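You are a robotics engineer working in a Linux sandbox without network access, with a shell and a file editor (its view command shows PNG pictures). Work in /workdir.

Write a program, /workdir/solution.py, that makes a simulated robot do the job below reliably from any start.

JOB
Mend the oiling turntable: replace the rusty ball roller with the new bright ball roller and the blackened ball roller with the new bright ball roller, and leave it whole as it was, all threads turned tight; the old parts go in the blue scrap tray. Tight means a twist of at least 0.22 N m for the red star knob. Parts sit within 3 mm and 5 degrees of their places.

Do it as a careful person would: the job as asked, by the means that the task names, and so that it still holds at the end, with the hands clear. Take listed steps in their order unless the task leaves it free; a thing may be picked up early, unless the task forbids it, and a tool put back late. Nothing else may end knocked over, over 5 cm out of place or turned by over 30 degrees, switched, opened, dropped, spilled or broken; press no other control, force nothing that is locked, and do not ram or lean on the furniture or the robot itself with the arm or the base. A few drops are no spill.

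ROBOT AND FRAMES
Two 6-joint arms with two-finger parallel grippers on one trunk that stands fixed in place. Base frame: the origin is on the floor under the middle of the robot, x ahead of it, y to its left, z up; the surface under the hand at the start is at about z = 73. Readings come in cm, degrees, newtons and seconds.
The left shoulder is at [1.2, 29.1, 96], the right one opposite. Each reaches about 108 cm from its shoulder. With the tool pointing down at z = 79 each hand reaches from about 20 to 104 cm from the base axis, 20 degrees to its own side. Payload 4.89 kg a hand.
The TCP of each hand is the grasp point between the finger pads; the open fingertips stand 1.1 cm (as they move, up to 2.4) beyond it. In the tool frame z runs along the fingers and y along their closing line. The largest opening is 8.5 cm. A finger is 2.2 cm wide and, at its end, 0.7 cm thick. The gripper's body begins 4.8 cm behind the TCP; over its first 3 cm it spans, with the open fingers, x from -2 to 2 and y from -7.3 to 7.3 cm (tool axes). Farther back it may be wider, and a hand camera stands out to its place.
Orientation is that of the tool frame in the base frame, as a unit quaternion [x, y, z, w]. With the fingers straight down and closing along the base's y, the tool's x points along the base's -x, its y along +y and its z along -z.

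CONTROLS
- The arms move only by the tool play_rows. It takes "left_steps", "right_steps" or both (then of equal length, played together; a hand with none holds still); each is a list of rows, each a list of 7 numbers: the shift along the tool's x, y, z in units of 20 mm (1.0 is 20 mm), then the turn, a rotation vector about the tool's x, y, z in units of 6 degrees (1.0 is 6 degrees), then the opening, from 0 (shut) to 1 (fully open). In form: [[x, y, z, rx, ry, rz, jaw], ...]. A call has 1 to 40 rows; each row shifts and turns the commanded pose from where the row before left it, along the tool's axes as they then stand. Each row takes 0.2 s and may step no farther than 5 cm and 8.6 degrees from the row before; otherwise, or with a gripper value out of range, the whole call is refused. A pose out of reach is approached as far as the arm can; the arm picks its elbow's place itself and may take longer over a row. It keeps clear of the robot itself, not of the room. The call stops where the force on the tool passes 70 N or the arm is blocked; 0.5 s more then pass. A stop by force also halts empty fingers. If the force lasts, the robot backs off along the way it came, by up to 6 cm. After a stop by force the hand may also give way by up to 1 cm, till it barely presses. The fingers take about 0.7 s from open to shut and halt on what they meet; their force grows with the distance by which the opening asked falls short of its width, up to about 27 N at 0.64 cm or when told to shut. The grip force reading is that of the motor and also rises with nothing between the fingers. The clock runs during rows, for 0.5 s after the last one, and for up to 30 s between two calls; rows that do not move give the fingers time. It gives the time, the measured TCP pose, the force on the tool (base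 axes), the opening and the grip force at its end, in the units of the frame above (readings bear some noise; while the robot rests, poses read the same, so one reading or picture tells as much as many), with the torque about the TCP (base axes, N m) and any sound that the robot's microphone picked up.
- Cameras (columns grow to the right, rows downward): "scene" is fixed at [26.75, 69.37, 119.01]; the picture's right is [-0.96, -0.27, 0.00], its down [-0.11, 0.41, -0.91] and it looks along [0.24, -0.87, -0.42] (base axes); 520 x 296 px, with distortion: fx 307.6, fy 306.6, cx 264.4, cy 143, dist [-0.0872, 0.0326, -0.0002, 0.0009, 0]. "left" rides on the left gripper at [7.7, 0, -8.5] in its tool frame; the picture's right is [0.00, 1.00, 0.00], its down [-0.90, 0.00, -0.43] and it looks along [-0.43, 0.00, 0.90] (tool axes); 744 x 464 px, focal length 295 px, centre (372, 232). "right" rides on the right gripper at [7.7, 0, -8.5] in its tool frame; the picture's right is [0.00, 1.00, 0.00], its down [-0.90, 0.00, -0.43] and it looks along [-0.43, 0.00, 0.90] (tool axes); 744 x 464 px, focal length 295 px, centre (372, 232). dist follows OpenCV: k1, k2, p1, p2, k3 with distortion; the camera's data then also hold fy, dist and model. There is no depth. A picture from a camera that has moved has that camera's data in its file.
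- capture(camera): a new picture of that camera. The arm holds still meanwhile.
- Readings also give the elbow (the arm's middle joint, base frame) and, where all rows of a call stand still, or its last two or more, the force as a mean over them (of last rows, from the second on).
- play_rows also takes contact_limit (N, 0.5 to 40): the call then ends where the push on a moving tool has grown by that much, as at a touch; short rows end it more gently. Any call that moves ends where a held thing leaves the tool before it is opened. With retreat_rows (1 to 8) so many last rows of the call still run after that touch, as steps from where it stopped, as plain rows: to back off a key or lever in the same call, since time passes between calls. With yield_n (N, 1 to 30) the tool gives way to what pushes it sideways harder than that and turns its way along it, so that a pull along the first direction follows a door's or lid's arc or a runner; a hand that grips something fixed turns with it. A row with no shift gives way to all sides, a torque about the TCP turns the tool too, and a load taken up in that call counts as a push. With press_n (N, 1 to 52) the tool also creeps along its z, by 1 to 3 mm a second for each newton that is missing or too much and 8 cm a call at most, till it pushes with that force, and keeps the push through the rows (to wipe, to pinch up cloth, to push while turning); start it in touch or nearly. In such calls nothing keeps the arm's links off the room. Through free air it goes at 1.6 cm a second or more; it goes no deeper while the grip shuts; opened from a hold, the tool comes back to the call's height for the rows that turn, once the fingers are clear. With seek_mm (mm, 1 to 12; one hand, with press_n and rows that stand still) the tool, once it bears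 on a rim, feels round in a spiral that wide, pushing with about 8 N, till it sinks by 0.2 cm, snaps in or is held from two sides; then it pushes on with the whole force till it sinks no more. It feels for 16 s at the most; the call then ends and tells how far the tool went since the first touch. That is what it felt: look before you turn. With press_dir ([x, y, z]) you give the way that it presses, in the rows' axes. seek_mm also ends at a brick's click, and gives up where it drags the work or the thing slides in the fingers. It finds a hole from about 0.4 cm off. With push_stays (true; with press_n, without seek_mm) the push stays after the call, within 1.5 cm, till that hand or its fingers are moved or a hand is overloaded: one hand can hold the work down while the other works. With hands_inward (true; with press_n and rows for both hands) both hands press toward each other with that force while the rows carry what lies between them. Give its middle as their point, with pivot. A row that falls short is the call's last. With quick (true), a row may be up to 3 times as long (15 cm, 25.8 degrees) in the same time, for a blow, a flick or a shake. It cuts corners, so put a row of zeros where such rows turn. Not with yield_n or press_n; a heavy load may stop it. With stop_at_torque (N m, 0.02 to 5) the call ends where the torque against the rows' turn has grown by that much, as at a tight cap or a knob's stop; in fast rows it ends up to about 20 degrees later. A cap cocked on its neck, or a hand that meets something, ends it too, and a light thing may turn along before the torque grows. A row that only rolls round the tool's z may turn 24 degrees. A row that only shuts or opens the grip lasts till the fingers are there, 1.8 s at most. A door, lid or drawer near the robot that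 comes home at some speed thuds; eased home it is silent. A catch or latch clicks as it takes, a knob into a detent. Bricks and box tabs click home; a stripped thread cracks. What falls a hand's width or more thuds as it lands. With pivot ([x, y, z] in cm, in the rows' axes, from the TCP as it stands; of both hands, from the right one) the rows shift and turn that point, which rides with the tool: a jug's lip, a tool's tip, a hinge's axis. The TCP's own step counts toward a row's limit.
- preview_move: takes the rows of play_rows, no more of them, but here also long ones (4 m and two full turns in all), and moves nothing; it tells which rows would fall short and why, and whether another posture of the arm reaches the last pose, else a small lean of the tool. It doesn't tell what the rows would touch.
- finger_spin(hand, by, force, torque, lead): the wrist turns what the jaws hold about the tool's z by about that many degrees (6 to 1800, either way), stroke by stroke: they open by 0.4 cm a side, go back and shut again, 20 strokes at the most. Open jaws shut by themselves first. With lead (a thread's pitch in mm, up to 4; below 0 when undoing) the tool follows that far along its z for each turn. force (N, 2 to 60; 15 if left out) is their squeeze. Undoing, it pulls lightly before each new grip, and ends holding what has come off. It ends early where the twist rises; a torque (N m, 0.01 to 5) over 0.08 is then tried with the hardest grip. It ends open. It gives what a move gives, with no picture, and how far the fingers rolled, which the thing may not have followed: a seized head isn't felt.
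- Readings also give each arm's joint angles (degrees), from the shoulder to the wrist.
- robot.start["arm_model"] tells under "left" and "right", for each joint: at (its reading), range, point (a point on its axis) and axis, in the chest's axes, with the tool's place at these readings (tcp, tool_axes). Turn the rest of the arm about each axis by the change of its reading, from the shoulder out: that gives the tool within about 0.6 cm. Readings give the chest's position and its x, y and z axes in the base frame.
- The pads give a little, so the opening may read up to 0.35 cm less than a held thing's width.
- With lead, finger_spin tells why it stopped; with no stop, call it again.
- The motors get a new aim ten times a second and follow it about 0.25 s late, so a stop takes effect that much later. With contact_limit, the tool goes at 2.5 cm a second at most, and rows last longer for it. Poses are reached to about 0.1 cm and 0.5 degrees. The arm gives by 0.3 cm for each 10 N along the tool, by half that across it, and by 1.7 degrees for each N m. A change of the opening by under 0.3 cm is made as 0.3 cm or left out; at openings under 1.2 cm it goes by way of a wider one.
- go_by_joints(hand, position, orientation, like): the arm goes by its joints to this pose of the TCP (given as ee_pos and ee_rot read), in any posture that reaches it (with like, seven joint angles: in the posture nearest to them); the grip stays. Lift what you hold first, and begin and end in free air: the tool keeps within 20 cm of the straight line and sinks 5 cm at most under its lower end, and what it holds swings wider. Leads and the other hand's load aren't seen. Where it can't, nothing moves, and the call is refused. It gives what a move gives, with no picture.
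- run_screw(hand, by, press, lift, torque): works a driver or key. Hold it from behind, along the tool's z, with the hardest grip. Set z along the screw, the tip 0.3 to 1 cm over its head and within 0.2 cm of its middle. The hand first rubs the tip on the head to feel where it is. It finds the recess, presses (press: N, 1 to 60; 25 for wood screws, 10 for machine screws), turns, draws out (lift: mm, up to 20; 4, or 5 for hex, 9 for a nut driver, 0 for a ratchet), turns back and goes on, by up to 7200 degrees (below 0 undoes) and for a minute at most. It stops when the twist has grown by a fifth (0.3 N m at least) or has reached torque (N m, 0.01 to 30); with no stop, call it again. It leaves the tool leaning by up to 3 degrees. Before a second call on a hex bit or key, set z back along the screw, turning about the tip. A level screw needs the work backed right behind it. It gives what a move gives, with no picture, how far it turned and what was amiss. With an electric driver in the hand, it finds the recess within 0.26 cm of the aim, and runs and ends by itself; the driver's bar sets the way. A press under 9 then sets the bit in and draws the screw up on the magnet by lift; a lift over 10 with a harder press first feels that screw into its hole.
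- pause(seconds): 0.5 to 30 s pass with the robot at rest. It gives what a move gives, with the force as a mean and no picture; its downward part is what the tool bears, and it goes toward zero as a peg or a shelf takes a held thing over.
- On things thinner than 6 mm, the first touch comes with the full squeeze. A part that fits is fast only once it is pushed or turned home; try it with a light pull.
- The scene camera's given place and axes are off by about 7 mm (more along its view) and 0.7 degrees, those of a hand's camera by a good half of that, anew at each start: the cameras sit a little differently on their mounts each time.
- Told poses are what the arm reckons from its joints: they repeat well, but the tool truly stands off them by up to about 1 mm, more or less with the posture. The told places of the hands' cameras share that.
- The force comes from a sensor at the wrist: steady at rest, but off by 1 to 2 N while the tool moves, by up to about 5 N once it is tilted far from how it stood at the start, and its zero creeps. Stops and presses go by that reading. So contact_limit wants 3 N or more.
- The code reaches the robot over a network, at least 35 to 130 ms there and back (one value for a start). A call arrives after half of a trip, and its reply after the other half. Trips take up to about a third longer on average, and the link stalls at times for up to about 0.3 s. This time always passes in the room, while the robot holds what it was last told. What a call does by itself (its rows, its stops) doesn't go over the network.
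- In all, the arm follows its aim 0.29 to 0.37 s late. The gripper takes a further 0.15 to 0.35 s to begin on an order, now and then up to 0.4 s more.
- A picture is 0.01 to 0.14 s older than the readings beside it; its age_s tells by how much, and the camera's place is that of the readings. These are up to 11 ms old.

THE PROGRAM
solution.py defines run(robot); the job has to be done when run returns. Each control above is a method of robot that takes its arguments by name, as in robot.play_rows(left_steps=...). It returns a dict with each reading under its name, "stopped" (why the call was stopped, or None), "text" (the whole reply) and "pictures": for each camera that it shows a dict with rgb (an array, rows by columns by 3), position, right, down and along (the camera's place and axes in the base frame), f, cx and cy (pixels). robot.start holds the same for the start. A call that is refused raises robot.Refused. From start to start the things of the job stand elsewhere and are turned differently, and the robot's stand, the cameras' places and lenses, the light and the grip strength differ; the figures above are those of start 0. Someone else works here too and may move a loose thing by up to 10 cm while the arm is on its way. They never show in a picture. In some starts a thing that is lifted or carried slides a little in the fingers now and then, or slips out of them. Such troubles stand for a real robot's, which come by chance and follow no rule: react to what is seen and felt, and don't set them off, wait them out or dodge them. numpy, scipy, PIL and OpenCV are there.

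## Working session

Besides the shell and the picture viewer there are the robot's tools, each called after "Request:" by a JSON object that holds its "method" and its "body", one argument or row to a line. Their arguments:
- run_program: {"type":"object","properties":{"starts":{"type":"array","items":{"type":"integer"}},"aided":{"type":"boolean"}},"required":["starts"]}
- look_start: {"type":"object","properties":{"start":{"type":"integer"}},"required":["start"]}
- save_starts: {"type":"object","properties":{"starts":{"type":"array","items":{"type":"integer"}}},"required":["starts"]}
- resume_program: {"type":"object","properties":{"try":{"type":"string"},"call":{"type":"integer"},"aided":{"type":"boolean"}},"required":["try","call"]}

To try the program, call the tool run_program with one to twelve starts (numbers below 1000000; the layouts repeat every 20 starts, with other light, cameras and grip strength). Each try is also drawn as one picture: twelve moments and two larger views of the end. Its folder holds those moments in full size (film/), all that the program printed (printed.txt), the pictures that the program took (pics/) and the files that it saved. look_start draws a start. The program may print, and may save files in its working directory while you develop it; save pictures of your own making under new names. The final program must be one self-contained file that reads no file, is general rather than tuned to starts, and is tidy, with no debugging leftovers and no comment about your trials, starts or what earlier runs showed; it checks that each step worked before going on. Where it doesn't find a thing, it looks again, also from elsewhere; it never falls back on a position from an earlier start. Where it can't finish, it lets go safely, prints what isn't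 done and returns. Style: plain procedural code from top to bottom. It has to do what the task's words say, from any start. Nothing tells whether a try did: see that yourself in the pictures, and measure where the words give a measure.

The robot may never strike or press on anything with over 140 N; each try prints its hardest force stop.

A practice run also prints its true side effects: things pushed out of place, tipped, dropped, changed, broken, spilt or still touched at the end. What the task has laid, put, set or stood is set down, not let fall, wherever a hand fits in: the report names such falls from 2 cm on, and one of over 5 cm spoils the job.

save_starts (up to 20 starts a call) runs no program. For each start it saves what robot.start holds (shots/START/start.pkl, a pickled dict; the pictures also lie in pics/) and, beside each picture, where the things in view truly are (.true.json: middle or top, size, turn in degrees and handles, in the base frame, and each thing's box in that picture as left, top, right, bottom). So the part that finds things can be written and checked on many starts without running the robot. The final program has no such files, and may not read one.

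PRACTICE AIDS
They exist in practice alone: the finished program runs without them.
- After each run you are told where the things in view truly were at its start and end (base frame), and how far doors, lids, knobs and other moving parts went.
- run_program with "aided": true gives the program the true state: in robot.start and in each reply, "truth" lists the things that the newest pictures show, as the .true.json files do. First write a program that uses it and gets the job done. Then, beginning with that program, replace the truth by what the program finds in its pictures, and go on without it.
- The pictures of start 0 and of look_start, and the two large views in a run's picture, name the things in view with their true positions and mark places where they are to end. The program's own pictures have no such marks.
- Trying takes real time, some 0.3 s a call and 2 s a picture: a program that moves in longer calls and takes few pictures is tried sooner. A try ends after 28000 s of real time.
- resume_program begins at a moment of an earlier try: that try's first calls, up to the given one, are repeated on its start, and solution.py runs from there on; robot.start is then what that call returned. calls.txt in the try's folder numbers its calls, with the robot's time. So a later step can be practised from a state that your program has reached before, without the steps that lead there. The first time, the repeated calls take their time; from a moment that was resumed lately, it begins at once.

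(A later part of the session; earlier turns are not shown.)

```bash
cd /workdir; cat src/e_find.py src/f_handle.py
```

```text
# ---------------------------------------------------------------- finding things

def survey(job, shift=0.0):
    """Pictures of the whole bench."""
    rise(job, 26)
    set_opening(job, FULL_GAP)
    views = []
    for x, y, z, yaw, pitch in ((40, 16, 38, 0, 5), (44, 30, 38, 0, -15), (44, 0, 38, 0, -15), (38, -27, 36, 0, -10),
                                (28, -18, 35, 0, 5), (33, -14, 32, -90, 0), (33, -42, 32, 90, 0)):
        turn_to(job, yaw, pitch)
        move(job, np.array([x + shift, y + 2 * shift, z]) - hand_axes(yaw, pitch) @ CAMERA)
        views.append(look(job))
    return views


def views_of(job, place, height=16.0, yaw=0.0):
    """Two pictures of a place from above, a hand's width apart."""
    rise(job)
    turn_to(job, yaw)
    job.opening = FULL_GAP
    ahead, left = hand_axes(yaw)[:2, :2].T * [[-1], [1]]
    spots = [place[:2] + 2.5 * ahead + aside * left for aside in (6, -3)]
    views = []
    for spot in sorted(spots, key=lambda spot: np.linalg.norm(spot - tcp(job)[:2])):
        move(job, np.r_[spot, height])
        views.append(look(job))
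    return views


def pockets(job):
    return circle(np.radians(job.pocket_angle + 72 * np.arange(5)), np.r_[job.stud[:2], SEAT['roller']], POCKET_CIRCLE)


def spot_part(job, views, name, xs, ys, feet, taken=()):
    """The place in an area that shows a part's rings and colour best, if any does."""
    part, cell = PARTS[name], xs[1] - xs[0]
    inner, outer, face_height = part.face
    pad = int(outer / cell)
    radii = np.hypot(*np.mgrid[-pad:pad + 1, -pad:pad + 1]) * cell
    band = ((radii > inner) & (radii < outer)).astype(np.float32)
    allowed = np.ones((len(xs), len(ys)), bool)
    for place in taken:
        allowed &= np.linalg.norm(plane(xs, ys, 0)[..., :2] - place[:2], axis=2) > 0.8
    best, best_score = None, 0.0
    for foot in feet:
        face = plane(xs, ys, foot + face_height)
        total = count = 0
        for view in views:
            seen = in_sight(job, view, face)
            coloured = cv2.filter2D(np.float32(shows(job, view, face, part.colour)), -1, band / band.sum())
            total = total + seen * np.minimum(coloured / 0.6, 1) ** 2 * rings_map(job, view, xs, ys, part.rings, foot)
            count = count + seen
        score = allowed * total / np.maximum(count, min(2, len(views)))
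        i, j = np.unravel_index(score.argmax(), score.shape)
        if score[i, j] > best_score:
            best, best_score = np.array([xs[i], ys[j], foot]), score[i, j]
    log(job, '   spot', name, best, 'score', float(best_score))  # dev
    return best if best_score > 0.3 else None


def others(job, name):
    """The places of everything that could be taken for this part."""
    taken = [foot for other, foot in job.places.items() if other != name and PARTS[other].colour == PARTS[name].colour]
    return taken + (list(pockets(job)[job.sound]) if 'new' in name else [])


def spot_near(job, views, name, near, span, feet):
    cell = 0.2 if name == 'disc' else 0.08 if span < 3 else 0.12
    xs, ys = (v + np.arange(-span, span, cell) for v in near[:2])
    return spot_part(job, views, name, xs, ys, feet, others(job, name))


def spot_anywhere(job, views, name):
    cell = 0.3 if name == 'disc' else 0.15
    xs, ys = np.arange(16, 70, cell), np.arange(-52, 42, cell)
    return spot_part(job, views, name, xs, ys, (0, 0.6), others(job, name))


def find(job, name):
    """Look for a part where it was last, then round about, from other sides and over the whole bench."""
    near = job.places[name]
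    any_height = np.arange(0, 9.1, 0.5)
    for span, height, yaw in ((2, 16, 0), (14, 22, 0), (14, 22, 80), (14, 22, -90), (None, 0, 0)):
        if span is None:
            near = spot_anywhere(job, survey(job), name)
            if near is None:
                break
            span, height = 2, 16
        views = views_of(job, near, height + 4 * (name == 'disc'), yaw)
        feet = near[2] + np.array([-0.6, -0.3, 0, 0.3, 0.6]) if span < 3 else any_height
        foot = spot_near(job, views, name, near, span, feet[feet > -0.2])
        if foot is not None and span > 3:
            views = views_of(job, foot, 16 + 4 * (name == 'disc'), yaw)
            foot = spot_near(job, views, name, foot, 1.5, foot[2] + np.array([-0.3, 0, 0.3]))
        if foot is not None:
            job.places[name], _, share = fit_rings(job, views, PARTS[name].rings, foot, 1.0)
            log(job, 'FOUND', name, job.places[name], 'share', float(share), true(job, name))  # dev
            if name == 'disc':
                job.cone_angle = cone_angle(job, views)
            return job.places[name]
    raise Unfinished(f'the {name} is nowhere to be seen')


def cone_angle(job, views):
    """The direction of one of the disc's three cones."""
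    angles = np.radians(np.arange(360))
    points = circle(angles, job.places['disc'] + [0, 0, 2], 7.5)[None]
    yellow = sum(shows(job, view, points, 'yellow')[0] for view in views)
    return np.degrees(np.angle(np.sum(yellow * np.exp(3j * angles)))) / 3


def spot_tray(job, views):
    """The blue tray's middle and axes, from where all pictures see it at the height of its rim."""
    xs, ys = np.arange(14, 72, 0.2), np.arange(-50, 50, 0.2)
    rim = plane(xs, ys, 3.0)
    seen = [in_sight(job, view, rim) for view in views]
    blue = sum(shows(job, view, rim, 'blue') & sight for view, sight in zip(views, seen))
    labels, _ = ndimage.label(ndimage.binary_fill_holes((blue > 0) & (blue > 0.75 * sum(seen))))
    sizes = np.bincount(labels.ravel())
    for label in 1 + np.argsort(-sizes[1:])[:3]:
        middle, sides, angle = cv2.minAreaRect(rim[labels == label][:, :2].astype(np.float32))
        log(job, 'tray', np.array(middle), np.array(sides), float(angle), true(job, 'blue scrap'))  # dev
        if abs(max(sides) - 13) < 1.6 and abs(min(sides) - 10) < 1.6:
            angle = np.radians(angle + 90 * (sides[1] > sides[0]))
            return SimpleNamespace(middle=np.array(middle),
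                                   axes=np.array([[np.cos(angle), -np.sin(angle)], [np.sin(angle), np.cos(angle)]]))
    return None


def find_tray(job):
    for height, yaw in ((22, 0), (28, -90)):
        tray = spot_tray(job, views_of(job, job.tray.middle, height, yaw))
        if tray:
            break
    job.tray = tray or spot_tray(job, survey(job)) or job.tray
    if not tray and not spot_tray(job, views_of(job, job.tray.middle, 22)):
        raise Unfinished('the blue tray is nowhere to be seen')


def read_base(job):
    """Measure the bare base, and tell the colour of the roller in each pocket (None if there is none)."""
    views = views_of(job, job.stud, 19)
    try:
        job.stud = measure(job, views, BASE_RINGS, job.stud, 2)
    except Mishap:
        job.stud = best_rings(job, views_of(job, job.stud, 28), BASE_RINGS[:1], job.stud, 12, 0.25)[0]
        views = views_of(job, job.stud, 19)
        job.stud = measure(job, views, BASE_RINGS, job.stud, 2)
    xs, ys = (v + np.arange(-7.5, 7.5, 0.1) for v in job.stud[:2])
    filled, empty = (np.mean([rings_map(job, view, xs, ys, rings, SEAT['roller']) for view in views], 0)
                     for rings in (ROLLER['rings'], POCKET_RINGS))
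    turns = job.pocket_angle + np.arange(-36, 36, 0.25)
    spots = (circle(np.radians(turns[:, None] + 72 * np.arange(5)), 7.5, POCKET_CIRCLE)[..., :2] / 0.1).transpose(2, 0, 1)
    filled, empty = (ndimage.map_coordinates(score, spots, order=1) for score in (filled, empty))
    best = (np.maximum(filled, 0.8 * empty)).sum(1).argmax()
    job.pocket_angle = turns[best]
    colours = []
    for pocket, score in zip(pockets(job), filled[best]):
        face = np.stack([circle(np.linspace(0, 6.2, 30), pocket + [0, 0, 2.35], radius) for radius in (0.9, 1.05, 1.2)])
        votes = {colour: sum(shows(job, view, face, colour).sum() for view in views) for colour in ('steel', 'rust', 'soot')}
        colours.append(max(votes, key=votes.get) if score > 0.4 else None)
        log(job, '   pocket', pocket, 'score', float(score), {k: int(v) for k, v in votes.items()}, np.median(tints(sample(views[0].image, project(job, views[0], face))).reshape(-1, 3), 0) - job.grey)  # dev
    log(job, 'BASE', job.stud, float(job.pocket_angle), colours, true(job, 'base'))  # dev
    return colours


# ---------------------------------------------------------------- getting to know the scene

def fit_mount(job, views):
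    """Solve for the camera's mount and the stud's place from the knob's hole and the disc's rim."""
    marks = [(radius, SEAT[name] + height) for name in ('knob', 'disc') for radius, height in PARTS[name].rings[:1]]
    spreads = np.r_[0.4, 0.4, 0.4, 0.007, 0.007, 0.007, 1, 1, 0.02, 0.02]
    guess = np.r_[np.zeros(6), job.stud[:2], 0, 0]

    def model(numbers):
        camera = SimpleNamespace(mount=numbers[:6], bench=job.bench)
        middles = numbers[6:8], numbers[6:8] + numbers[8:]
        return camera, [(np.r_[middle, height], radius) for middle, (radius, height) in zip(middles, marks)]

    def middles_seen(numbers):
        camera, rings = model(numbers)
        return np.ravel([[project(camera, view, middle) for middle, _ in rings] for view in views])

    found = np.ravel([[project(job, view, best_rings(job, [view], [mark], job.stud, 2.2, cell)[0] + [0, 0, mark[1]])
                       for mark, cell in zip(marks, (0.05, 0.15))] for view in views])
    rough = least_squares(lambda trial: np.r_[4 * soften(middles_seen(trial) - found, 4), (trial - guess) / spreads], guess).x
    numbers, share = fit_edges(views, model, rough, spreads, (6, 3, 1.5))
    job.mount, job.stud = numbers[:6], np.r_[numbers[6:8], 0]
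    log(job, 'mount', numbers[:3], numbers[3:6] * 100, 'stud', job.stud, 'disc', numbers[8:], 'bench', float(job.bench), 'share', float(share), true(job, 'base'))  # dev
    return share > 0.55


def calibrate(job):
    """Find the camera's true place by looking at the turntable from all sides, and the bench's height by touch."""
    move(job, job.stud + [0, 0, 24])
    views = []
    for yaw, aside in ((90, 5), (0, -5), (-90, 5), (-170, -5)):
        turn_to(job, yaw)
        for place in sorted([job.stud + [0, 0, 15], job.stud + [-1, 0, 22] + aside * hand_axes(yaw)[:, 1]],
                            key=lambda place: np.linalg.norm(place - tcp(job))):
            go(job, place)
            views.append(look(job))
    if not fit_mount(job, views):
        return False
    go(job, job.stud + [0, 0, CLEAR])
    turn_to(job, 0)
    set_opening(job, 0)
    on_knob = job.stud + [0, 0, SEAT['knob'] + PARTS['knob'].top + fingertip(0) - 0.03]
    go(job, on_knob + [0, 0, 1.5])
    higher = lower(job, on_knob - [0, 0, 1.5], 3, 0.1) - 1.5
    if not job.last['stopped']:
        return False
    job.bench += higher
    rise(job)
    if not fit_mount(job, views):
        return False
    job.places.update({name: job.stud + [0, 0, SEAT[name]] for name in ('knob', 'washer', 'disc')})
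    job.cone_angle = job.first_cone_angle = cone_angle(job, views)
    return True


def get_bearings(job):
    park_right_hand(job)
    for shift in (0, 4, -4):
        views = survey(job, shift)
        job.grey = np.nanmedian([bare_bench(job, view)[1] for view in views], 0)
        job.stud, score = best_rings(job, views[:5], [(9.5, SEAT['disc'] + 1.14)], np.array([48, -5, 0]), 35, 0.4)
        log(job, 'turntable', job.stud, float(score), 'grey', job.grey)  # dev
        if score < 0.15 or not calibrate(job):
            continue
        job.tray = spot_tray(job, views)
        for name in ('first new roller', 'second new roller'):
            job.places.pop(name, None)
            foot = spot_anywhere(job, views, name)
            if foot is not None:
                job.places[name] = foot
        if job.tray and len(job.places) == 5:
            map_bench(job, views)
            return
    raise Unfinished('the turntable, the tray and both new rollers were not all found')


# ---------------------------------------------------------------- taking and placing parts

def hold(job, name, foot):
    """Note how a part that stands upright at this place lies in the hand."""
    job.held = SimpleNamespace(name=name, offset=axes(job).T @ (foot - tcp(job)), pitch=job.pitch)


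def close_on(job, name):
    set_opening(job, 0)
    log(job, 'closed', name, feel(job))  # dev
    if abs(gap(job) - PARTS[name].width) > 0.4:
        raise Mishap(f'the fingers did not close on the {name}')


def hand_for(job, foot):
    """Where the TCP has to be for the held part to stand at this place."""
    return foot - hand_axes(job.yaw, job.pitch) @ job.held.offset


def take(job, name):
    """Grip a part that has just been found, with a last look from right above it."""
    part, foot = PARTS[name], job.places[name]
    up = np.array([0, 0, 1.0])
    yaw, pitch = choose_attitude(job, name, foot + part.grip * up, (0, 12, -12))
    turn_to(job, yaw, pitch)
    job.opening = part.width + 1.6
    go(job, np.r_[foot[:2], CLEAR])
    go(job, foot + (part.grip + (5.5 if name == 'disc' else 3.5)) * up)
    foot = job.places[name] = measure(job, [look(job)], part.rings, foot)
    settle(job, foot + (part.grip + 1.6) * up, 0.09)
    if name == 'washer' and foot[2] < SEAT['washer'] - 0.5:
        touching = foot + fingertip(job.opening) * up
        if lower(job, touching - 0.5 * up, 3, 0.15) > 0.75:
            raise Mishap('a finger came down on the washer')
        foot[2] = tcp(job)[2] - fingertip(gap(job))
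        go(job, foot + (fingertip(part.width) + 0.05) * up)
    elif lower(job, foot + part.grip * up, 5) > 0.4:
        raise Mishap(f'a finger met something beside the {name}')
    close_on(job, name)
    hold(job, name, foot)
    check_hold(job, 1e-3)


def check_hold(job, give=0.02):
    """See how the part lies in the fingers now, and aim the hand so that it hangs upright."""
    name, part = job.held.name, PARTS[job.held.name]
    view = look(job)
    expected = tcp(job) + axes(job) @ job.held.offset
    foot, score = best_rings(job, [view], part.rings, expected, 1.0, 0.12 if name == 'disc' else 0.05)
    fixed, _, share = fit_rings(job, [view], part.rings, foot)
    loose, lean, loose_share = fit_rings(job, [view], part.rings, foot, 1.0, 0.0, 5.0)  # dev
    log(job, 'HOLD', name, 'score', float(score), 'fixed', axes(job).T @ (fixed - expected), float(share), 'loose', axes(job).T @ (loose - expected), float(lean), float(loose_share), 'offset', job.held.offset, 'at', fixed, true(job, name))  # dev
    job.held.offset = axes(job).T @ (fixed - tcp(job))
    return view


def let_go(job):
    name = job.held.name
    job.places[name] = tcp(job) + axes(job) @ job.held.offset
    set_opening(job, PARTS[name].width + 1.4)
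    log(job, 'let go', name, job.places[name], feel(job))  # dev


def carry_to(job, foot, liked=None):
    """Carry the held part over a place and turn the hand so that it has room there."""
    name = job.held.name
    carry(job, foot)
    yaw, pitch = choose_attitude(job, name, hand_for(job, foot), [job.held.pitch], job.yaw if liked is None else liked)
    turn_to(job, yaw, pitch)
    go(job, np.r_[hand_for(job, foot)[:2], tcp(job)[2]])


def set_down(job, foot):
    """Lower the held part until it stands, and let go of it."""
    goal = hand_for(job, foot)
    go(job, goal + [0, 0, 3.0 if job.held.name == 'disc' else 2.0], 1.5)
    high = lower(job, goal - [0, 0, 0.5], 3, 0.3) - 0.5
    log(job, 'set down', job.held.name, float(high), feel(job))  # dev
    if high > 1.5:
        raise Mishap(f'the {job.held.name} met something on its way down')
    let_go(job)


def put_aside(job):
    """Stand what the hand holds on a free spot, and open the hand."""
    if job.held:
        spot = free_spot(job, job.held.name, PARTS[job.held.name].radius + 4)
        carry(job, spot)
        set_down(job, spot)
    elif job.opening == 0:
        set_opening(job, min(gap(job) + 1.5, FULL_GAP))
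    rise(job)


def bring(job, name, is_there, put, pick_up=take):
    """Move a part until a look shows that it is where it belongs."""
    for _ in range(8):
        try:
            put_aside(job)
            if is_there(find(job, name)):
                return
            pick_up(job, name)
            put()
        except Mishap as mishap:
            print(f'Trying again: {mishap}.')
            log(job, 'MISHAP', mishap, feel(job))  # dev
    raise Unfinished(f'the {name} could not be brought to its place')


def nudges(step):
    """Small shifts to try, nearest first, when a part misses its seat."""
    yield np.zeros(3)
    for radius, count in ((step, 6), (2 * step, 10)):
        yield from circle(np.arange(count) * 2 * np.pi * (count // 2 + 1 if count > 6 else 1) / count + np.pi, 0, radius)


def fit_onto(job, seat, rim, step, deep):
    """Lower the held part into its seat. It first has to pass a rim this much higher, and counts as in below deep."""
    for nudge in nudges(step):
        goal = hand_for(job, seat) + nudge
        settle(job, goal + [0, 0, rim + 0.4])
        high = lower(job, goal - [0, 0, 0.3], 3.5, 0.15) - 0.3
        log(job, 'fit', job.held.name, 'nudge', nudge, 'high', float(high), feel(job))  # dev
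        if high < deep:
            return
        go(job, tcp(job) + [0, 0, 0.5])
    raise Mishap(f'the {job.held.name} does not go onto its seat')
```

```bash
cd /workdir; cat src/g_steps.py src/z_run.py; cat dev/build.sh; cat dev/off.py
```

```text
# ---------------------------------------------------------------- the knob's thread

def regrip_knob(job, height, wrist_angle):
    """Open, wind the wrist back, and grip the knob again where the camera sees it."""
    part = PARTS['knob']
    set_opening(job, part.width + 1.4)
    roll(job, wrist(job) - wrist_angle)
    job.stud = measure(job, [look(job)], part.rings, job.stud + [0, 0, height]) * [1, 1, 0]
    settle(job, job.stud + [0, 0, height + part.grip], 0.1)
    close_on(job, 'knob')


def knob_is_caught(job):
    """Pull lightly: a knob that is on its thread holds the hand back."""
    here = tcp(job)
    caught = not move(job, here + [0, 0, 0.5], 0.07, contact_limit=2.5)
    log(job, 'pull', caught, feel(job))  # dev
    return caught


def unscrew(job, name):
    """Take the knob, turning it off the stud if it is on it."""
    foot = job.places[name]
    if np.linalg.norm((foot - job.stud)[:2]) > 0.6 or foot[2] < SEAT[name] - 0.5:
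        return take(job, name)
    height = max(foot[2], SEAT[name]) if foot[2] > SEAT[name] + 0.2 else SEAT[name]
    job.opening = PARTS[name].width + 1.4
    go(job, np.r_[job.stud[:2], CLEAR])
    lower(job, job.stud + [0, 0, height + PARTS[name].grip], 5)
    for stroke in range(14):
        regrip_knob(job, height, -165)
        if stroke == 0:
            play(job, [[0, 0, 0, 0, 0, -1]] * 8, press_n=8)
            log(job, 'broke', feel(job))  # dev
        by = 165 - wrist(job)
        roll(job, -by, -THREAD * by / 360)
        log(job, 'undone', feel(job))  # dev
        height = min(height + THREAD * 330 / 360, STUD_TOP)
        if not knob_is_caught(job):
            hold(job, name, job.stud + [0, 0, tcp(job)[2] - PARTS[name].grip])
            return
    raise Unfinished('the knob does not come off')


def start_thread(job):
    """Set the held knob on the stud and turn it under a light push until it has caught."""
    for nudge in nudges(0.1):
        rise(job, STUD_TOP + 1.2 + PARTS['knob'].grip)
        turn_to(job, heading(job) + 160 - wrist(job), job.held.pitch)
        go(job, tcp(job))
        check_hold(job)
        goal = hand_for(job, job.stud + [0, 0, STUD_TOP]) + nudge
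        settle(job, goal + [0, 0, 0.4])
        high = lower(job, goal - [0, 0, 0.6], 3, 0.1) - 0.6
        log(job, 'knob on', float(high), feel(job))  # dev
        roll(job, 320, press_n=4, pivot=[*map(float, job.held.offset)])
        log(job, 'knob turned', feel(job))  # dev
        height = tcp(job)[2] - job.held.offset[2]
        if knob_is_caught(job):
            job.held = None
            return height
    raise Mishap('the knob does not catch its thread')


def run_down(job, height):
    """Turn the knob down, stroke by stroke, until it meets the washer."""
    for _ in range(14):
        regrip_knob(job, height, 160)
        seated = roll(job, 320, THREAD * 320 / 360, stop_at_torque=0.12) if height > SEAT['knob'] + 0.2 else \
            play(job, [[0, 0, 0, 0, 0, 1.33]] * 40, press_n=15, stop_at_torque=0.1)
        log(job, 'run down', float(height), seated, feel(job))  # dev
        if seated and height < SEAT['knob'] + 0.35:
            return
        height = max(height - THREAD * (160 - wrist(job)) / 360, SEAT['knob'])
    raise Unfinished('the knob does not run down its thread')


def tighten(job):
    """Twist the seated knob in small steps, pushing down so that the base stays put."""
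    for _ in range(4):
        set_opening(job, PARTS['knob'].width + 1.4)
        idle = job.last['left_torque'][2]
        regrip_knob(job, SEAT['knob'], 60)
        play(job, [np.zeros(6)] * 4, press_n=15, push_stays=True)
        twists = [0.0]
        while len(twists) < 40 and max(twists) < 1.36 * TIGHT and twists[-1] > max(twists) - 0.05:
            play(job, [[0, 0, 0, 0, 0, 0.25]] * 2 + [np.zeros(6)] * 2, press_n=15, push_stays=True)
            twists.append(abs(job.last['left_torque'][2] - idle))
        log(job, 'twists', idle, np.array(twists), feel(job))  # dev
        job.twist = max(job.twist, *twists)
        play(job, [[0, 0, 0, 0, 0, -0.2]] * 2, press_n=15)
        if job.twist > 1.15 * TIGHT:
            break
    set_opening(job, PARTS['knob'].width + 1.4)
    if job.twist < TIGHT:
        raise Unfinished(f'the knob took a twist of only {job.twist:.2f} N m')


# ---------------------------------------------------------------- the steps of the job

def on_stud(job, foot, name, slack=0.25):
    return np.linalg.norm((foot - job.stud)[:2]) < 0.3 and abs(foot[2] - SEAT[name]) < slack


def park(job, name, pick_up=take):
    """Stand a part of the turntable on the bench, keeping the best spot free for the disc."""
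    def is_there(foot):
        clear = name == 'disc' or np.linalg.norm((foot - disc_spot)[:2]) > 13
        return clear and foot[2] < 0.3 and np.linalg.norm((foot - job.stud)[:2]) > 10 + PARTS[name].radius - 1

    def put():
        spot = disc_spot if name == 'disc' else free_spot(job, name, 7.5, disc_spot)
        if name == 'disc':
            carry(job, spot)
        else:
            carry(job, tcp(job))
            turn_to(job, 0, job.held.pitch)
            carry_to(job, spot)
        check_hold(job)
        set_down(job, spot)

    disc_spot = free_spot(job, 'disc', 12)
    bring(job, name, is_there, put, pick_up)


def identify_rollers(job):
    for _ in range(3):
        colours = read_base(job)
        if colours.count('rust') == 1 and colours.count('soot') == 1:
            job.sound = [k for k, colour in enumerate(colours) if colour not in ('rust', 'soot')]
            job.worn = {'rusty roller': colours.index('rust'), 'blackened roller': colours.index('soot')}
            job.places.update({name: pockets(job)[k] for name, k in job.worn.items()})
            return
        job.stud = job.stud + [0.5, 0.5, 0]
    raise Unfinished('the worn rollers could not be told from the sound ones')


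def scrap(job, name):
    """Stand a worn roller in the tray."""
    def is_there(foot):
        return foot[2] < 1.0 and (tray_offsets(job, foot) < [6, 4.5]).all()

    def pick_up(job, name):
        find_tray(job)
        take(job, name)

    def put():
        spots = [np.r_[job.tray.middle + side * job.tray.axes[:, 0], 0.4] for side in (2.2, -2.2)]
        inside = [foot for other, foot in job.places.items() if other != name and is_there(foot)]
        spot = max(spots, key=lambda spot: min([np.linalg.norm(spot - foot) for foot in inside], default=spot[0]))
        carry_to(job, spot)
        view = check_hold(job)
        floor = np.stack([circle(np.linspace(0, 6.2, 30), spot, radius) for radius in (0.7, 1.6, 2.4)])
        seen = in_sight(job, view, floor)
        blue = shows(job, view, floor, 'blue')[seen]
        log(job, 'tray floor', int(seen.sum()), float(blue.mean()))  # dev
        if blue.mean() < 0.6:
            raise Mishap('the tray is not where it was')
        set_down(job, spot)

    bring(job, name, is_there, put, pick_up)


def fit_roller(job, name, number):
    """Stand a new roller in the pocket with this number."""
    def is_there(foot):
        return np.linalg.norm((foot - pockets(job)[number])[:2]) < 0.35 and abs(foot[2] - SEAT['roller']) < 0.3

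    def put():
        carry_to(job, pockets(job)[number])
        go(job, hand_for(job, pockets(job)[number] + [0, 0, 6]), 1.5)
        seat = measure(job, [check_hold(job)], POCKET_RINGS, pockets(job)[number])
        fit_onto(job, seat, 1.2, 0.15, 0.75)
        let_go(job)

    read_base(job)
    bring(job, name, is_there, put)


def replace_roller(job, worn, new):
    scrap(job, worn)
    fit_roller(job, new, job.worn[worn])


def bush_in_disc(job, view):
    """The place of the bush's foot in the held disc, and how far it has been pushed up."""
    hanging = tcp(job) + axes(job) @ job.held.offset - [0, 0, 1.65]
    foot, score = best_rings(job, [view], BUSH_RINGS, hanging, 0.2, 0.04, hanging[2] + np.arange(-0.2, 2.2, 0.1))
    log(job, 'bush', foot - hanging, float(score), true(job, 'bush'))  # dev
    if score < 0.2:
        raise Unfinished('the bush is not in the disc')
    if foot[2] - hanging[2] > 0.25:
        return foot, foot[2] - hanging[2]
    return measure(job, [view], BUSH_RINGS, hanging, 0.4), 0.0


def thread_disc(job):
    """Lower the disc until its bush has taken the stud, feeling round if the bush rides up on it."""
    bush, _ = bush_in_disc(job, check_hold(job))
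    goal = tcp(job) + (job.stud + [0, 0, STUD_TOP] - bush)
    settle(job, goal + [0, 0, 0.4], 0.05)
    lower(job, goal - [0, 0, 0.7], 4, 0.15)
    for radius in (0, 0.1, 0.2, 0.3):
        if radius:
            path = goal - [0, 0, 0.7] + circle(np.linspace(0, 4 * np.pi, 30), 0, np.linspace(radius - 0.1, radius, 30)[:, None])
            path = np.vstack([tcp(job), path, goal - [0, 0, 0.7]])
            play(job, [np.r_[axes(job).T @ shift / 2, 0, 0, 0] for shift in np.diff(path, axis=0)], contact_limit=3)
        if bush_in_disc(job, look(job))[1] == 0:
            return
    raise Mishap('the bush does not take the stud')


def fit_disc(job):
    def pick_up(job, name):
        if read_base(job) != ['steel'] * 5:
            raise Unfinished('the base does not hold five bright rollers')
        take(job, name)

    def put():
        carry(job, job.stud)
        turn_to(job, job.yaw + (job.first_cone_angle - job.cone_angle + 60) % 120 - 60, job.held.pitch)
        go(job, tcp(job))
        thread_disc(job)
        home = np.r_[tcp(job)[:2], hand_for(job, job.stud + [0, 0, SEAT['disc']])[2]]
        high = lower(job, home - [0, 0, 0.4], 4, 0.3) - 0.4
        log(job, 'disc down', float(high), feel(job))  # dev
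        let_go(job)

    bring(job, 'disc', lambda foot: on_stud(job, foot, 'disc'), put, pick_up)


def fit_washer(job):
    def put():
        carry_to(job, job.stud + [0, 0, SEAT['washer']], 0)
        go(job, hand_for(job, job.stud + [0, 0, STUD_TOP + 4.5]), 1.5)
        job.stud = measure(job, [check_hold(job)], BUSH_RINGS, job.stud + [0, 0, SEAT['bush']]) * [1, 1, 0]
        fit_onto(job, job.stud + [0, 0, SEAT['washer']], STUD_TOP - SEAT['washer'], 0.12, 0.8)
        let_go(job)

    bring(job, 'washer', lambda foot: on_stud(job, foot, 'washer'), put)


def fit_knob(job):
    def put():
        carry_to(job, job.stud + [0, 0, STUD_TOP], 0)
        go(job, hand_for(job, job.stud + [0, 0, STUD_TOP + 4.5]), 1.5)
        washer = measure(job, [check_hold(job)], PARTS['washer'].rings, job.stud + [0, 0, SEAT['washer']])
        job.stud = washer * [1, 1, 0]
        run_down(job, start_thread(job))
        job.places['knob'] = job.stud + [0, 0, SEAT['knob']]
        tighten(job)

    bring(job, 'knob', lambda foot: job.twist >= TIGHT and on_stud(job, foot, 'knob'), put, unscrew)


def run(robot):
    job = SimpleNamespace(robot=robot, last=robot.start, opening=FULL_GAP, yaw=0.0, pitch=0.0, held=None,
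                          bench=73.0, mount=np.zeros(6), places={}, pocket_angle=0.0, sound=[], twist=0.0)
    job.calls = 0  # dev
    steps = [('find the things of the job', get_bearings),
             ('take off the knob', park, 'knob', unscrew),
             ('take off the washer', park, 'washer'),
             ('take off the disc', park, 'disc'),
             ('find the worn rollers', identify_rollers),
             ('replace the rusty roller', replace_roller, 'rusty roller', 'first new roller'),
             ('replace the blackened roller', replace_roller, 'blackened roller', 'second new roller'),
             ('put back the disc', fit_disc),
             ('put back the washer', fit_washer),
             ('screw the knob tight', fit_knob)]
    try:
        while steps:
            log(job, '=====', steps[0][0], 'real %.0f' % (time.time() - T0))  # dev
            steps[0][1](job, *steps[0][2:])
            steps.pop(0)
        print(f'The turntable is mended; the knob took a twist of {job.twist:.2f} N m.')
    except (Mishap, Unfinished, robot.Refused) as reason:
        print(f'Stopped because {reason}. Not done: ' + '; '.join(step[0] for step in steps) + '.')
        log(job, 'GAVE UP', reason)  # dev
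    try:
        put_aside(job)
        rise(job, 24)
    except (Mishap, Unfinished, robot.Refused) as reason:
        print(f'The hand could not be cleared because {reason}.')
    log(job, 'END real %.0f' % (time.time() - T0))  # dev
#!/bin/bash
# build.sh [final]
cd /workdir/src
if [ "$1" = final ]; then cat [a-z]_*.py | grep -v '# dev$' | python3 -c "
import sys,re
s=sys.stdin.read(); s=re.sub(r'\n{4,}','\n\n\n',s); sys.stdout.write(s)" > ../solution.py; else cat [a-z]_*.py > ../solution.py; fi
cd ..; python3 -c "import solution" && wc -l solution.py; python3 -m pyflakes solution.py 2>/dev/null
import sys,glob,json,os,time,re
src=''.join(open(f).read() for f in sorted(glob.glob('/workdir/src/[a-x]_*.py')))
exec(src)
def load(path):
    d=json.load(open(path.replace('.png','.json')))
    v={k:(np.array(x,float) if isinstance(x,list) else x) for k,x in d.items()}
    v['rgb']=cv2.imread(path)[...,::-1].copy()
    v['smooth']=cv2.GaussianBlur(v['rgb'].astype(np.float32),(0,0),0.6)
    v['frame']=np.column_stack([v['right'],v['down'],v['along']]); v['path']=path
    return v
def pics(run): return sorted(glob.glob(f'/workdir/runs/{run}/pics/*_left.png'))[1:]
def things(i):
    seen={}
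    for c in ['scene','left','right']:
        for t in json.load(open(f'/workdir/shots/{i%20}/pics/000_{c}.true.json'))['things']:
            seen[(t['name'],tuple(t.get('centre',t.get('top'))))]=t
    return list(seen.values())
np.set_printoptions(suppress=True,linewidth=200)
CAL=json.load(open('/workdir/dev/cal010.json'))
CAMF=np.column_stack([[0,1,0],[-.9026,0,-.4305],[-.4305,0,.9026]])
_load=load
def load(path,gap=8.5):
    v=_load(path); v['axes']=v['frame']@CAMF.T; v['tcp']=v['position']-v['axes']@CAMERA; v['gap']=gap
    return v
def mkjob(s):
    c=CAL[str(s)]
    return SimpleNamespace(mount=np.array(c['mount']),bench=c['bench'],centre=np.array(c['centre']))
def tile(ims,cols,scale=1):
    ims=[cv2.resize(i,None,fx=scale,fy=scale,interpolation=cv2.INTER_AREA if scale<1 else cv2.INTER_NEAREST) for i in ims]
    while len(ims)%cols: ims.append(ims[0]*0)
    return np.vstack([np.hstack(ims[i:i+cols]) for i in range(0,len(ims),cols)])
```

```bash
cd /workdir; bash dev/build.sh
```

```text
1168 solution.py
```

Request:
{"method": "run_program", "body": {
  "starts": [0,1,22,23],
  "aided": true
}}

```text
start 0: the program ran to its end; ended at 187 s after 139 calls; force stops 0; side effects: none; picture: runs/012_start0/film.png
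truly, at the start (base frame, cm): turntable base middle [53.8, -9.4, 77.6], turned -92.0 degrees; bright ball roller middle [35.0, -33.1, 74.4], turned -126.0 degrees; bright ball roller middle [41.5, -23.1, 74.4], turned 75.0 degrees; turntable disc middle [53.8, -9.4, 80.8], turned -92.0 degrees; brass bush middle [53.8, -9.4, 78.3], turned -92.0 degrees; wide washer middle [53.8, -9.4, 81.1], turned -92.0 degrees; red star knob middle [53.8, -9.4, 82.4], turned -92.0 degrees; turn scrap top [38.9, 15.9, 73.4], turned -61.0 degrees; yellow duster middle [57.0, -46.4, 75.8], its own corners [[54.4, -43.5, 73.9], [57.6, -54.3, 73.7], [56.2, -43.4, 78.1], [58.3, -37.4, 76.5]], 18% lying open; wax brush middle [38.5, -39.5, 78.3], turned -90.0 degrees; finishing box leaflet middle [79.4, -54.5, 86.3], turned -90.0 degrees; red stain bottle middle [38.5, -46.7, 77.0], turned -90.0 degrees; blue scrap tray middle [38.9, 15.9, 74.5], turned -61.0 degrees; pale drawer middle [33.5, -5.0, 77.4], turned -83.0 degrees; finishing box middle [56.0, -55.5, 75.0], turned -90.0 degrees; turntable leaflet middle [80.6, -9.2, 86.3], turned -94.0 degrees
truly, at the end (base frame, cm): turntable base middle [53.8, -9.4, 77.6], turned -92.0 degrees; bright ball roller middle [35.0, -33.1, 74.4], turned -126.0 degrees; bright ball roller middle [41.5, -23.1, 74.4], turned 75.0 degrees; turntable disc middle [53.8, -9.4, 80.8], turned -92.0 degrees; wide washer middle [53.8, -9.4, 81.1], turned -92.0 degrees; red star knob middle [58.4, -24.8, 74.0], turned -72.0 degrees; turn scrap top [38.9, 15.9, 73.4], turned -61.0 degrees; yellow duster middle [57.0, -46.4, 75.8], its own corners [[54.4, -43.5, 73.9], [57.6, -54.3, 73.7], [56.2, -43.4, 78.1], [58.3, -37.4, 76.5]], 18% lying open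; turntable leaflet middle [80.6, -9.2, 86.3], turned -94.0 degrees; wax brush middle [38.5, -39.5, 78.3], turned -90.0 degrees; spare roller holder middle [34.9, -21.0, 73.9], turned -93.0 degrees; red stain bottle middle [38.5, -46.7, 77.0], turned -90.0 degrees; pale drawer middle [33.5, -5.0, 77.4], turned -83.0 degrees; black stain bottle middle [31.0, -43.1, 77.0], turned -90.0 degrees; finishing box leaflet middle [79.4, -54.5, 86.3], turned -90.0 degrees; cork block middle [38.5, -53.9, 76.5], turned -90.0 degrees
Stopped because the hand cannot reach the place of the knob. Not done: take off the knob; take off the washer; take off the disc; find the worn rollers; replace the rusty roller; replace the blackened roller; put back the disc; put back the washer; screw the knob tight.

start 1: the program ran to its end; ended at 175 s after 138 calls; force stops 0; side effects: none; picture: runs/012_start1/film.png
truly, at the start (base frame, cm): turntable base middle [49.1, -18.5, 77.6], turned -80.0 degrees; bright ball roller middle [28.0, -27.6, 75.0], turned -87.0 degrees; bright ball roller middle [34.4, -38.7, 74.4], turned -47.0 degrees; bright ball roller middle [46.0, -12.5, 75.9], turned -80.0 degrees; turntable disc middle [49.1, -18.5, 80.8], turned -80.0 degrees; brass bush middle [49.1, -18.5, 78.3], turned -80.0 degrees; wide washer middle [49.1, -18.5, 81.1], turned -80.0 degrees; red star knob middle [49.1, -18.5, 82.4], turned -80.0 degrees; turn scrap top [32.0, 12.2, 73.4], turned -66.0 degrees; yellow duster middle [52.0, -51.4, 75.8], its own corners [[49.4, -48.5, 73.9], [52.6, -59.3, 73.7], [51.2, -48.4, 78.1], [53.3, -42.4, 76.5]], 18% lying open; finishing box leaflet middle [74.4, -59.5, 86.3], turned -90.0 degrees; finishing box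 middle [51.0, -60.5, 75.0], turned -90.0 degrees; turntable leaflet middle [72.7, -11.4, 86.3], turned -90.0 degrees; wax brush middle [33.5, -44.5, 78.3], turned -90.0 degrees; blue scrap tray middle [32.0, 12.2, 74.5], turned -66.0 degrees; red stain bottle middle [33.5, -51.7, 77.0], turned -90.0 degrees
truly, at the end (base frame, cm): turntable base middle [49.1, -18.5, 77.6], turned -80.0 degrees; bright ball roller middle [28.0, -27.6, 75.0], turned -87.0 degrees; bright ball roller middle [34.4, -38.7, 74.4], turned -47.0 degrees; bright ball roller middle [46.0, -12.5, 75.9], turned -80.0 degrees; turntable disc middle [49.1, -18.5, 80.8], turned -80.0 degrees; wide washer middle [49.1, -18.5, 81.1], turned -80.0 degrees; red star knob middle [38.1, -30.0, 74.0], turned -53.0 degrees; turn scrap top [32.0, 12.2, 73.4], turned -66.0 degrees; wax brush middle [33.5, -44.5, 78.3], turned -90.0 degrees; spare roller holder middle [28.1, -30.4, 73.9], turned -87.0 degrees; pale drawer middle [28.5, -10.0, 77.4], turned -83.0 degrees; black stain bottle middle [26.0, -48.1, 77.0], turned -90.0 degrees; red stain bottle middle [33.5, -51.7, 77.0], turned -90.0 degrees; yellow duster middle [52.0, -51.4, 75.8], its own corners [[49.4, -48.5, 73.9], [52.6, -59.3, 73.7], [51.2, -48.4, 78.1], [53.3, -42.4, 76.5]], 18% lying open; brown wax stick middle [26.0, -55.3, 76.8], turned -90.0 degrees; cork block middle [33.5, -58.9, 76.5], turned -90.0 degrees
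Stopped because the hand cannot reach the place of the knob. Not done: take off the knob; take off the washer; take off the disc; find the worn rollers; replace the rusty roller; replace the blackened roller; put back the disc; put back the washer; screw the knob tight.

start 22: the program ran to its end; ended at 196 s after 146 calls; force stops 0; side effects: none; picture: runs/012_start22/film.png
truly, at the start (base frame, cm): turntable base middle [52.3, -13.8, 77.6], turned -82.0 degrees; bright ball roller middle [32.5, -18.2, 75.0], turned -98.0 degrees; bright ball roller middle [51.2, -20.5, 75.9], turned -82.0 degrees; bright ball roller middle [31.7, -23.7, 75.0], turned -98.0 degrees; turntable disc middle [52.3, -13.8, 80.8], turned -82.0 degrees; brass bush middle [52.3, -13.8, 78.3], turned -82.0 degrees; wide washer middle [52.3, -13.8, 81.1], turned -82.0 degrees; red star knob middle [52.3, -13.8, 82.4], turned -82.0 degrees; turn scrap top [41.4, 16.0, 73.4], turned -73.0 degrees; turntable leaflet middle [76.7, -0.1, 86.3], turned -92.0 degrees; yellow duster middle [57.0, -41.4, 75.8], its own corners [[54.4, -38.5, 73.9], [57.6, -49.3, 73.7], [56.2, -38.4, 78.1], [58.3, -32.4, 76.5]], 18% lying open; blue scrap tray middle [41.4, 16.0, 74.5], turned -73.0 degrees; wax brush middle [38.5, -34.5, 78.3], turned -90.0 degrees; red stain bottle middle [38.5, -41.7, 77.0], turned -90.0 degrees; pale drawer middle [33.5, 0.0, 77.4], turned -83.0 degrees; finishing box leaflet middle [79.4, -49.5, 86.3], turned -90.0 degrees
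truly, at the end (base frame, cm): turntable base middle [52.4, -13.8, 77.6], turned -82.0 degrees; bright ball roller middle [32.5, -18.2, 75.0], turned -98.0 degrees; bright ball roller middle [51.2, -20.4, 75.9], turned -82.0 degrees; bright ball roller middle [31.7, -23.7, 75.0], turned -98.0 degrees; turntable disc middle [52.4, -13.7, 80.8], turned -82.0 degrees; brass bush middle [52.4, -13.8, 78.3], turned -82.0 degrees; wide washer middle [52.4, -13.8, 81.1], turned -82.0 degrees; red star knob middle [41.3, -25.2, 74.0], turned -89.0 degrees; turn scrap top [41.4, 16.0, 73.4], turned -73.0 degrees; wax brush middle [38.5, -34.5, 78.3], turned -90.0 degrees; spare roller holder middle [32.1, -20.9, 73.9], turned -98.0 degrees; black stain bottle middle [31.0, -38.1, 77.0], turned -90.0 degrees; red stain bottle middle [38.5, -41.7, 77.0], turned -90.0 degrees; brown wax stick middle [31.0, -45.3, 76.8], turned -90.0 degrees; yellow duster middle [57.0, -41.4, 75.8], its own corners [[54.4, -38.5, 73.9], [57.6, -49.3, 73.7], [56.2, -38.4, 78.1], [58.3, -32.4, 76.5]], 18% lying open; cork block middle [38.5, -48.9, 76.5], turned -90.0 degrees
Stopped because the hand cannot reach the place of the knob. Not done: take off the knob; take off the washer; take off the disc; find the worn rollers; replace the rusty roller; replace the blackened roller; put back the disc; put back the washer; screw the knob tight.

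start 23: the program ran to its end; ended at 175 s after 138 calls; force stops 0; side effects: none; picture: runs/012_start23/film.png
truly, at the start (base frame, cm): turntable base middle [55.7, -9.1, 77.6], turned -85.0 degrees; bright ball roller middle [32.0, -35.9, 74.4], turned 171.0 degrees; bright ball roller middle [38.9, -32.2, 75.0], turned -82.0 degrees; turntable disc middle [55.7, -9.1, 80.8], turned -85.0 degrees; brass bush middle [55.7, -9.1, 78.3], turned -85.0 degrees; wide washer middle [55.7, -9.1, 81.1], turned -85.0 degrees; red star knob middle [55.7, -9.1, 82.4], turned -85.0 degrees; turn scrap top [34.6, 7.4, 73.4], turned -71.0 degrees; wax brush middle [38.5, -44.5, 78.3], turned -90.0 degrees; spare roller holder middle [38.5, -29.4, 73.9], turned -82.0 degrees; yellow duster middle [57.0, -51.4, 75.8], its own corners [[54.4, -48.5, 73.9], [57.6, -59.3, 73.7], [56.2, -48.4, 78.1], [58.3, -42.4, 76.5]], 18% lying open; folded green t-shirt middle [71.8, 43.6, 75.9], turned -89.0 degrees; turntable leaflet middle [78.7, -13.0, 86.3], turned -93.0 degrees; pale drawer middle [33.5, -10.0, 77.4], turned -83.0 degrees; red stain bottle middle [38.5, -51.7, 77.0], turned -90.0 degrees; folded green t-shirt middle [73.6, 44.1, 73.9], turned -91.0 degrees
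truly, at the end (base frame, cm): turntable base middle [55.7, -9.1, 77.6], turned -85.0 degrees; bright ball roller middle [32.0, -35.9, 74.4], turned 171.0 degrees; bright ball roller middle [38.9, -32.2, 75.0], turned -82.0 degrees; turntable disc middle [55.7, -9.1, 80.8], turned -85.0 degrees; wide washer middle [55.7, -9.1, 81.1], turned -85.0 degrees; red star knob middle [41.6, -16.3, 74.0], turned -72.0 degrees; turn scrap top [34.6, 7.4, 73.4], turned -71.0 degrees; pale drawer middle [33.5, -10.0, 77.4], turned -83.0 degrees; spare roller holder middle [38.5, -29.4, 73.9], turned -82.0 degrees; blue scrap tray middle [34.6, 7.4, 74.5], turned -71.0 degrees; wax brush middle [38.5, -44.5, 78.3], turned -90.0 degrees; black stain bottle middle [31.0, -48.1, 77.0], turned -90.0 degrees; turntable leaflet middle [78.7, -13.0, 86.3], turned -93.0 degrees; red stain bottle middle [38.5, -51.7, 77.0], turned -90.0 degrees; yellow duster middle [57.0, -51.4, 75.8], its own corners [[54.4, -48.5, 73.9], [57.6, -59.3, 73.7], [56.2, -48.4, 78.1], [58.3, -42.4, 76.5]], 18% lying open
Stopped because the hand cannot reach the place of the knob. Not done: take off the knob; take off the washer; take off the disc; find the worn rollers; replace the rusty roller; replace the blackened roller; put back the disc; put back the washer; screw the knob tight.
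```

```bash
cd /workdir; cut -c1-330 runs/012_start0/log.txt; tail -30 runs/012_start0/calls.txt | cut -c1-250
```

```text
   0.0 #0 ===== find the things of the job real 0
  22.3 #18 turntable [53.8 -9.2  0. ] 0.46 grey [ 5.03 -0.09  0.01]
  42.3 #38 mount [-0.59  0.17 -0.18] [ 0.24  0.67 -0.74] stud [53.84 -9.4   0.  ] disc [0.   0.01] bench 73.0 share 0.91 T [53.8, -9.4, 77.6] y-92.0 t0
  55.1 #44 mount [-0.59  0.17 -0.19] [ 0.23  0.67 -0.74] stud [53.84 -9.4   0.  ] disc [0.   0.01] bench 73.01 share 0.91 T [53.8, -9.4, 77.6] y-92.0 t0
  55.1 #44 tray [38.89 15.76] [ 9.81 12.88] 29.25 T [38.9, 15.9, 74.5] y-61.0 t0
  55.1 #44    spot first new roller [ 35.05 -33.1    0.  ] score 0.64
  55.1 #44    spot second new roller [ 41.5  -23.05   0.  ] score 0.59
  55.1 #44 ===== take off the knob real 102
  55.1 #44 spot disc [58.4 13.6] free 12.03
  65.3 #49    spot knob [53.84 -9.4   8.3 ] score 0.91
  65.3 #49 FOUND knob [53.84 -9.4   8.27] share 0.94 T [53.8, -9.4, 82.4] y-92.0 t0
  72.7 #53    measure (0.43, 2.1) [53.85 -9.38  8.3 ] moved [0.01 0.02 0.  ] score 0.94 share 0.88
  76.1 #55 closed knob p [53.84 -9.33 10.98] F [-0.3, 0.3, -0.6] Tz 0.0 gap 3.81 gf 27.0 J7 -165.3 
  78.5 #56 broke p [53.83 -9.36 11.  ] F [-1.7, 1.0, 6.0] Tz -0.03 gap 3.81 gf 26.3 J7 -117.5 
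  81.6 #57 undone p [53.82 -9.33 11.08] F [-1.9, 1.2, 6.3] Tz -0.03 gap 3.81 gf 26.5 J7 165.0 
  84.1 #58 pull True p [53.82 -9.33 11.09] F [-0.3, 0.1, -0.8] Tz -0.02 gap 3.81 gf 26.6 J7 165.2 stopped in row 8 (left hand): the force on the tool changed by as much
  89.1 #61    measure (0.43, 2.1) [53.82 -9.37  8.41] moved [-0.02  0.    0.  ] score 0.96 share 0.88
  92.4 #63 closed knob p [53.91 -9.38 11.11] F [-0.2, 0.7, -0.1] Tz 0.01 gap 3.93 gf 26.8 J7 -164.5 
  96.0 #64 undone p [53.87 -9.39 11.21] F [0.8, 0.4, 0.2] Tz -0.05 gap 3.87 gf 27.3 J7 164.7 
  97.5 #65 pull True p [53.87 -9.39 11.21] F [-0.2, 0.4, -0.6] Tz -0.02 gap 3.87 gf 26.7 J7 164.7 stopped in row 4 (left hand): the force on the tool changed by as much
 102.5 #68    measure (0.43, 2.1) [53.84 -9.4   8.53] moved [ 0.02 -0.03  0.  ] score 0.93 share 0.82
 105.9 #70 closed knob p [53.88 -9.37 11.23] F [3.0, 0.8, 0.1] Tz 0.03 gap 3.96 gf 26.8 J7 -164.8 
 109.6 #71 undone p [53.88 -9.38 11.33] F [-0.6, 0.2, -0.2] Tz -0.03 gap 3.96 gf 26.4 J7 164.8 
 111.0 #72 pull True p [53.88 -9.38 11.33] F [-0.5, 0.1, -1.4] Tz 0.0 gap 3.96 gf 26.7 J7 164.9 stopped in row 4 (left hand): the force on the tool changed by as much
 115.9 #75    measure (0.43, 2.1) [53.82 -9.4   8.64] moved [-0.02  0.01  0.  ] score 0.95 share 0.82
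 119.1 #77 closed knob p [53.84 -9.34 11.38] F [0.1, 0.1, 2.4] Tz 0.02 gap 3.99 gf 26.9 J7 -165.0 
 122.7 #78 undone p [53.86 -9.35 11.52] F [-0.5, -0.1, 0.0] Tz -0.03 gap 3.99 gf 26.2 J7 165.0 
 124.2 #79 pull True p [53.86 -9.35 11.52] F [-0.6, 0.0, -0.9] Tz -0.02 gap 3.99 gf 26.7 J7 165.1 stopped in row 5 (left hand): the force on the tool changed by as much
 129.2 #82    measure (0.43, 2.1) [53.82 -9.42  8.76] moved [-0.   -0.02  0.  ] score 0.95 share 0.8
 131.7 #84 closed knob p [53.75 -9.33 11.43] F [-1.0, 3.6, 0.5] Tz 0.0 gap 3.96 gf 26.8 J7 -165.2 
 135.2 #85 undone p [53.78 -9.29 11.54] F [0.7, 3.4, -0.1] Tz -0.04 gap 3.96 gf 27.0 J7 165.0 
 136.6 #86 pull True p [53.79 -9.29 11.54] F [-1.4, 4.1, -0.5] Tz -0.05 gap 3.96 gf 26.7 J7 165.4 stopped in row 4 (left hand): the force on the tool changed by as much
 142.0 #89    measure (0.43, 2.1) [53.82 -9.4   8.87] moved [0.01 0.01 0.  ] score 0.94 share 0.78
 145.4 #91 closed knob p [53.83 -9.36 11.58] F [-1.4, 3.5, 0.3] Tz -0.02 gap 3.93 gf 26.9 J7 -165.1 
 149.1 #92 undone p [53.82 -9.33 11.69] F [-1.0, 3.9, 0.1] Tz -0.01 gap 3.93 gf 26.3 J7 165.0 
 150.7 #93 pull True p [53.82 -9.33 11.69] F [0.0, 0.8, -0.9] Tz 0.06 gap 3.93 gf 26.5 J7 165.0 stopped in row 5 (left hand): the force on the tool changed by as much
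 155.7 #96    measure (0.43, 2.1) [53.82 -9.42  8.99] moved [ 0.   -0.02  0.  ] score 0.93 share 0.82
 158.9 #98 closed knob p [53.84 -9.35 11.64] F [2.6, 1.3, -0.1] Tz -0.01 gap 3.81 gf 26.4 J7 -165.2 
 162.4 #99 undone p [53.84 -9.37 11.73] F [-0.2, 0.4, -0.6] Tz 0.01 gap 3.81 gf 26.5 J7 164.8 
 164.8 #100 pull False p [53.81 -9.4  12.24] F [-0.2, 0.0, -0.6] Tz 0.0 gap 3.81 gf 26.7 J7 165.0 
 164.8 #100 spot knob [ 54.  -26.8] free 7.6
 166.8 #102 carried knob p [53.82 -9.47 12.95] F [-0.4, 0.5, -1.0] Tz 0.01 gap 3.81 gf 26.3 J7 164.9 
 173.0 #105 carried knob p [ 54.01 -26.79  14.89] F [-0.5, 0.6, -0.5] Tz 0.03 gap 3.81 gf 26.6 J7 45.8 
 173.0 #133 GAVE UP the hand cannot reach the place of the knob
 173.0 #133 spot knob [ 58.4 -24.8] free 6.12
 177.2 #134 carried knob p [ 58.37 -24.8   14.96] F [-0.8, -0.1, -0.6] Tz 0.04 gap 3.81 gf 26.3 J7 43.2 
 182.1 #136 set down knob -0.03 p [ 58.42 -24.83   2.62] F [-0.3, 0.3, 1.0] Tz 0.02 gap 3.81 gf 26.3 J7 42.7 stopped in row 9 (left hand): the force on the tool changed by as much
 183.7 #137 let go knob [ 58.4  -24.82  -0.03] p [ 58.42 -24.83   2.62] F [-0.5, 0.1, -0.1] Tz 0.03 gap 5.31 gf 0.0 J7 42.7 
 187.3 #139 END real 409
110 173.5 s preview_move
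111 173.6 s preview_move
112 173.7 s preview_move
113 173.7 s preview_move
114 174.0 s preview_move
115 174.0 s preview_move
116 174.1 s preview_move
117 174.2 s preview_move
118 174.3 s preview_move
119 174.3 s preview_move
120 174.4 s preview_move
121 174.5 s preview_move
122 174.6 s preview_move
123 174.7 s preview_move
124 174.8 s preview_move
125 174.8 s preview_move
126 174.9 s preview_move
127 175.0 s preview_move
128 175.1 s preview_move
129 175.2 s preview_move
130 175.3 s preview_move
131 175.4 s preview_move
132 175.5 s preview_move
133 175.5 s preview_move
134 177.2 s play_rows
135 179.6 s play_rows
136 182.1 s play_rows
137 183.7 s play_rows
138 185.7 s play_rows
139 187.3 s play_rows
```

```bash
cd /workdir; grep -rn "every row" runs/0*/printed.txt | head -5 | cut -c1-600; sed -n 100,108p runs/012_start0/calls.txt; ls runs/012_start0
```

```text
100 164.8 s play_rows
101 165.9 s play_rows
102 166.8 s play_rows
103 168.8 s play_rows
104 170.2 s play_rows
105 173.0 s play_rows
106 173.1 s preview_move
107 173.2 s preview_move
108 173.3 s preview_move
calls.txt
film
film.png
log.txt
pics
printed.txt
solution.py
```

```bash
cd /workdir; cat > solution.py <<'E'
def run(robot):
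    r = robot.preview_move(left_steps=[[0,0,0,0,0,0,0],[0,0,0,0,0,1,0],[0,0,1,0,0,0,0]])
    print({k:v for k,v in r.items() if k!='pictures'})
    r = robot.preview_move(left_steps=[[0,0,6,0,0,0,0]])
    print({k:v for k,v in r.items() if k!='pictures'})
    r = robot.preview_move(left_steps=[[0,0,-60,0,0,0,0]])
    print({k:v for k,v in r.items() if k!='pictures'})
E
```

```text
(no output)
```

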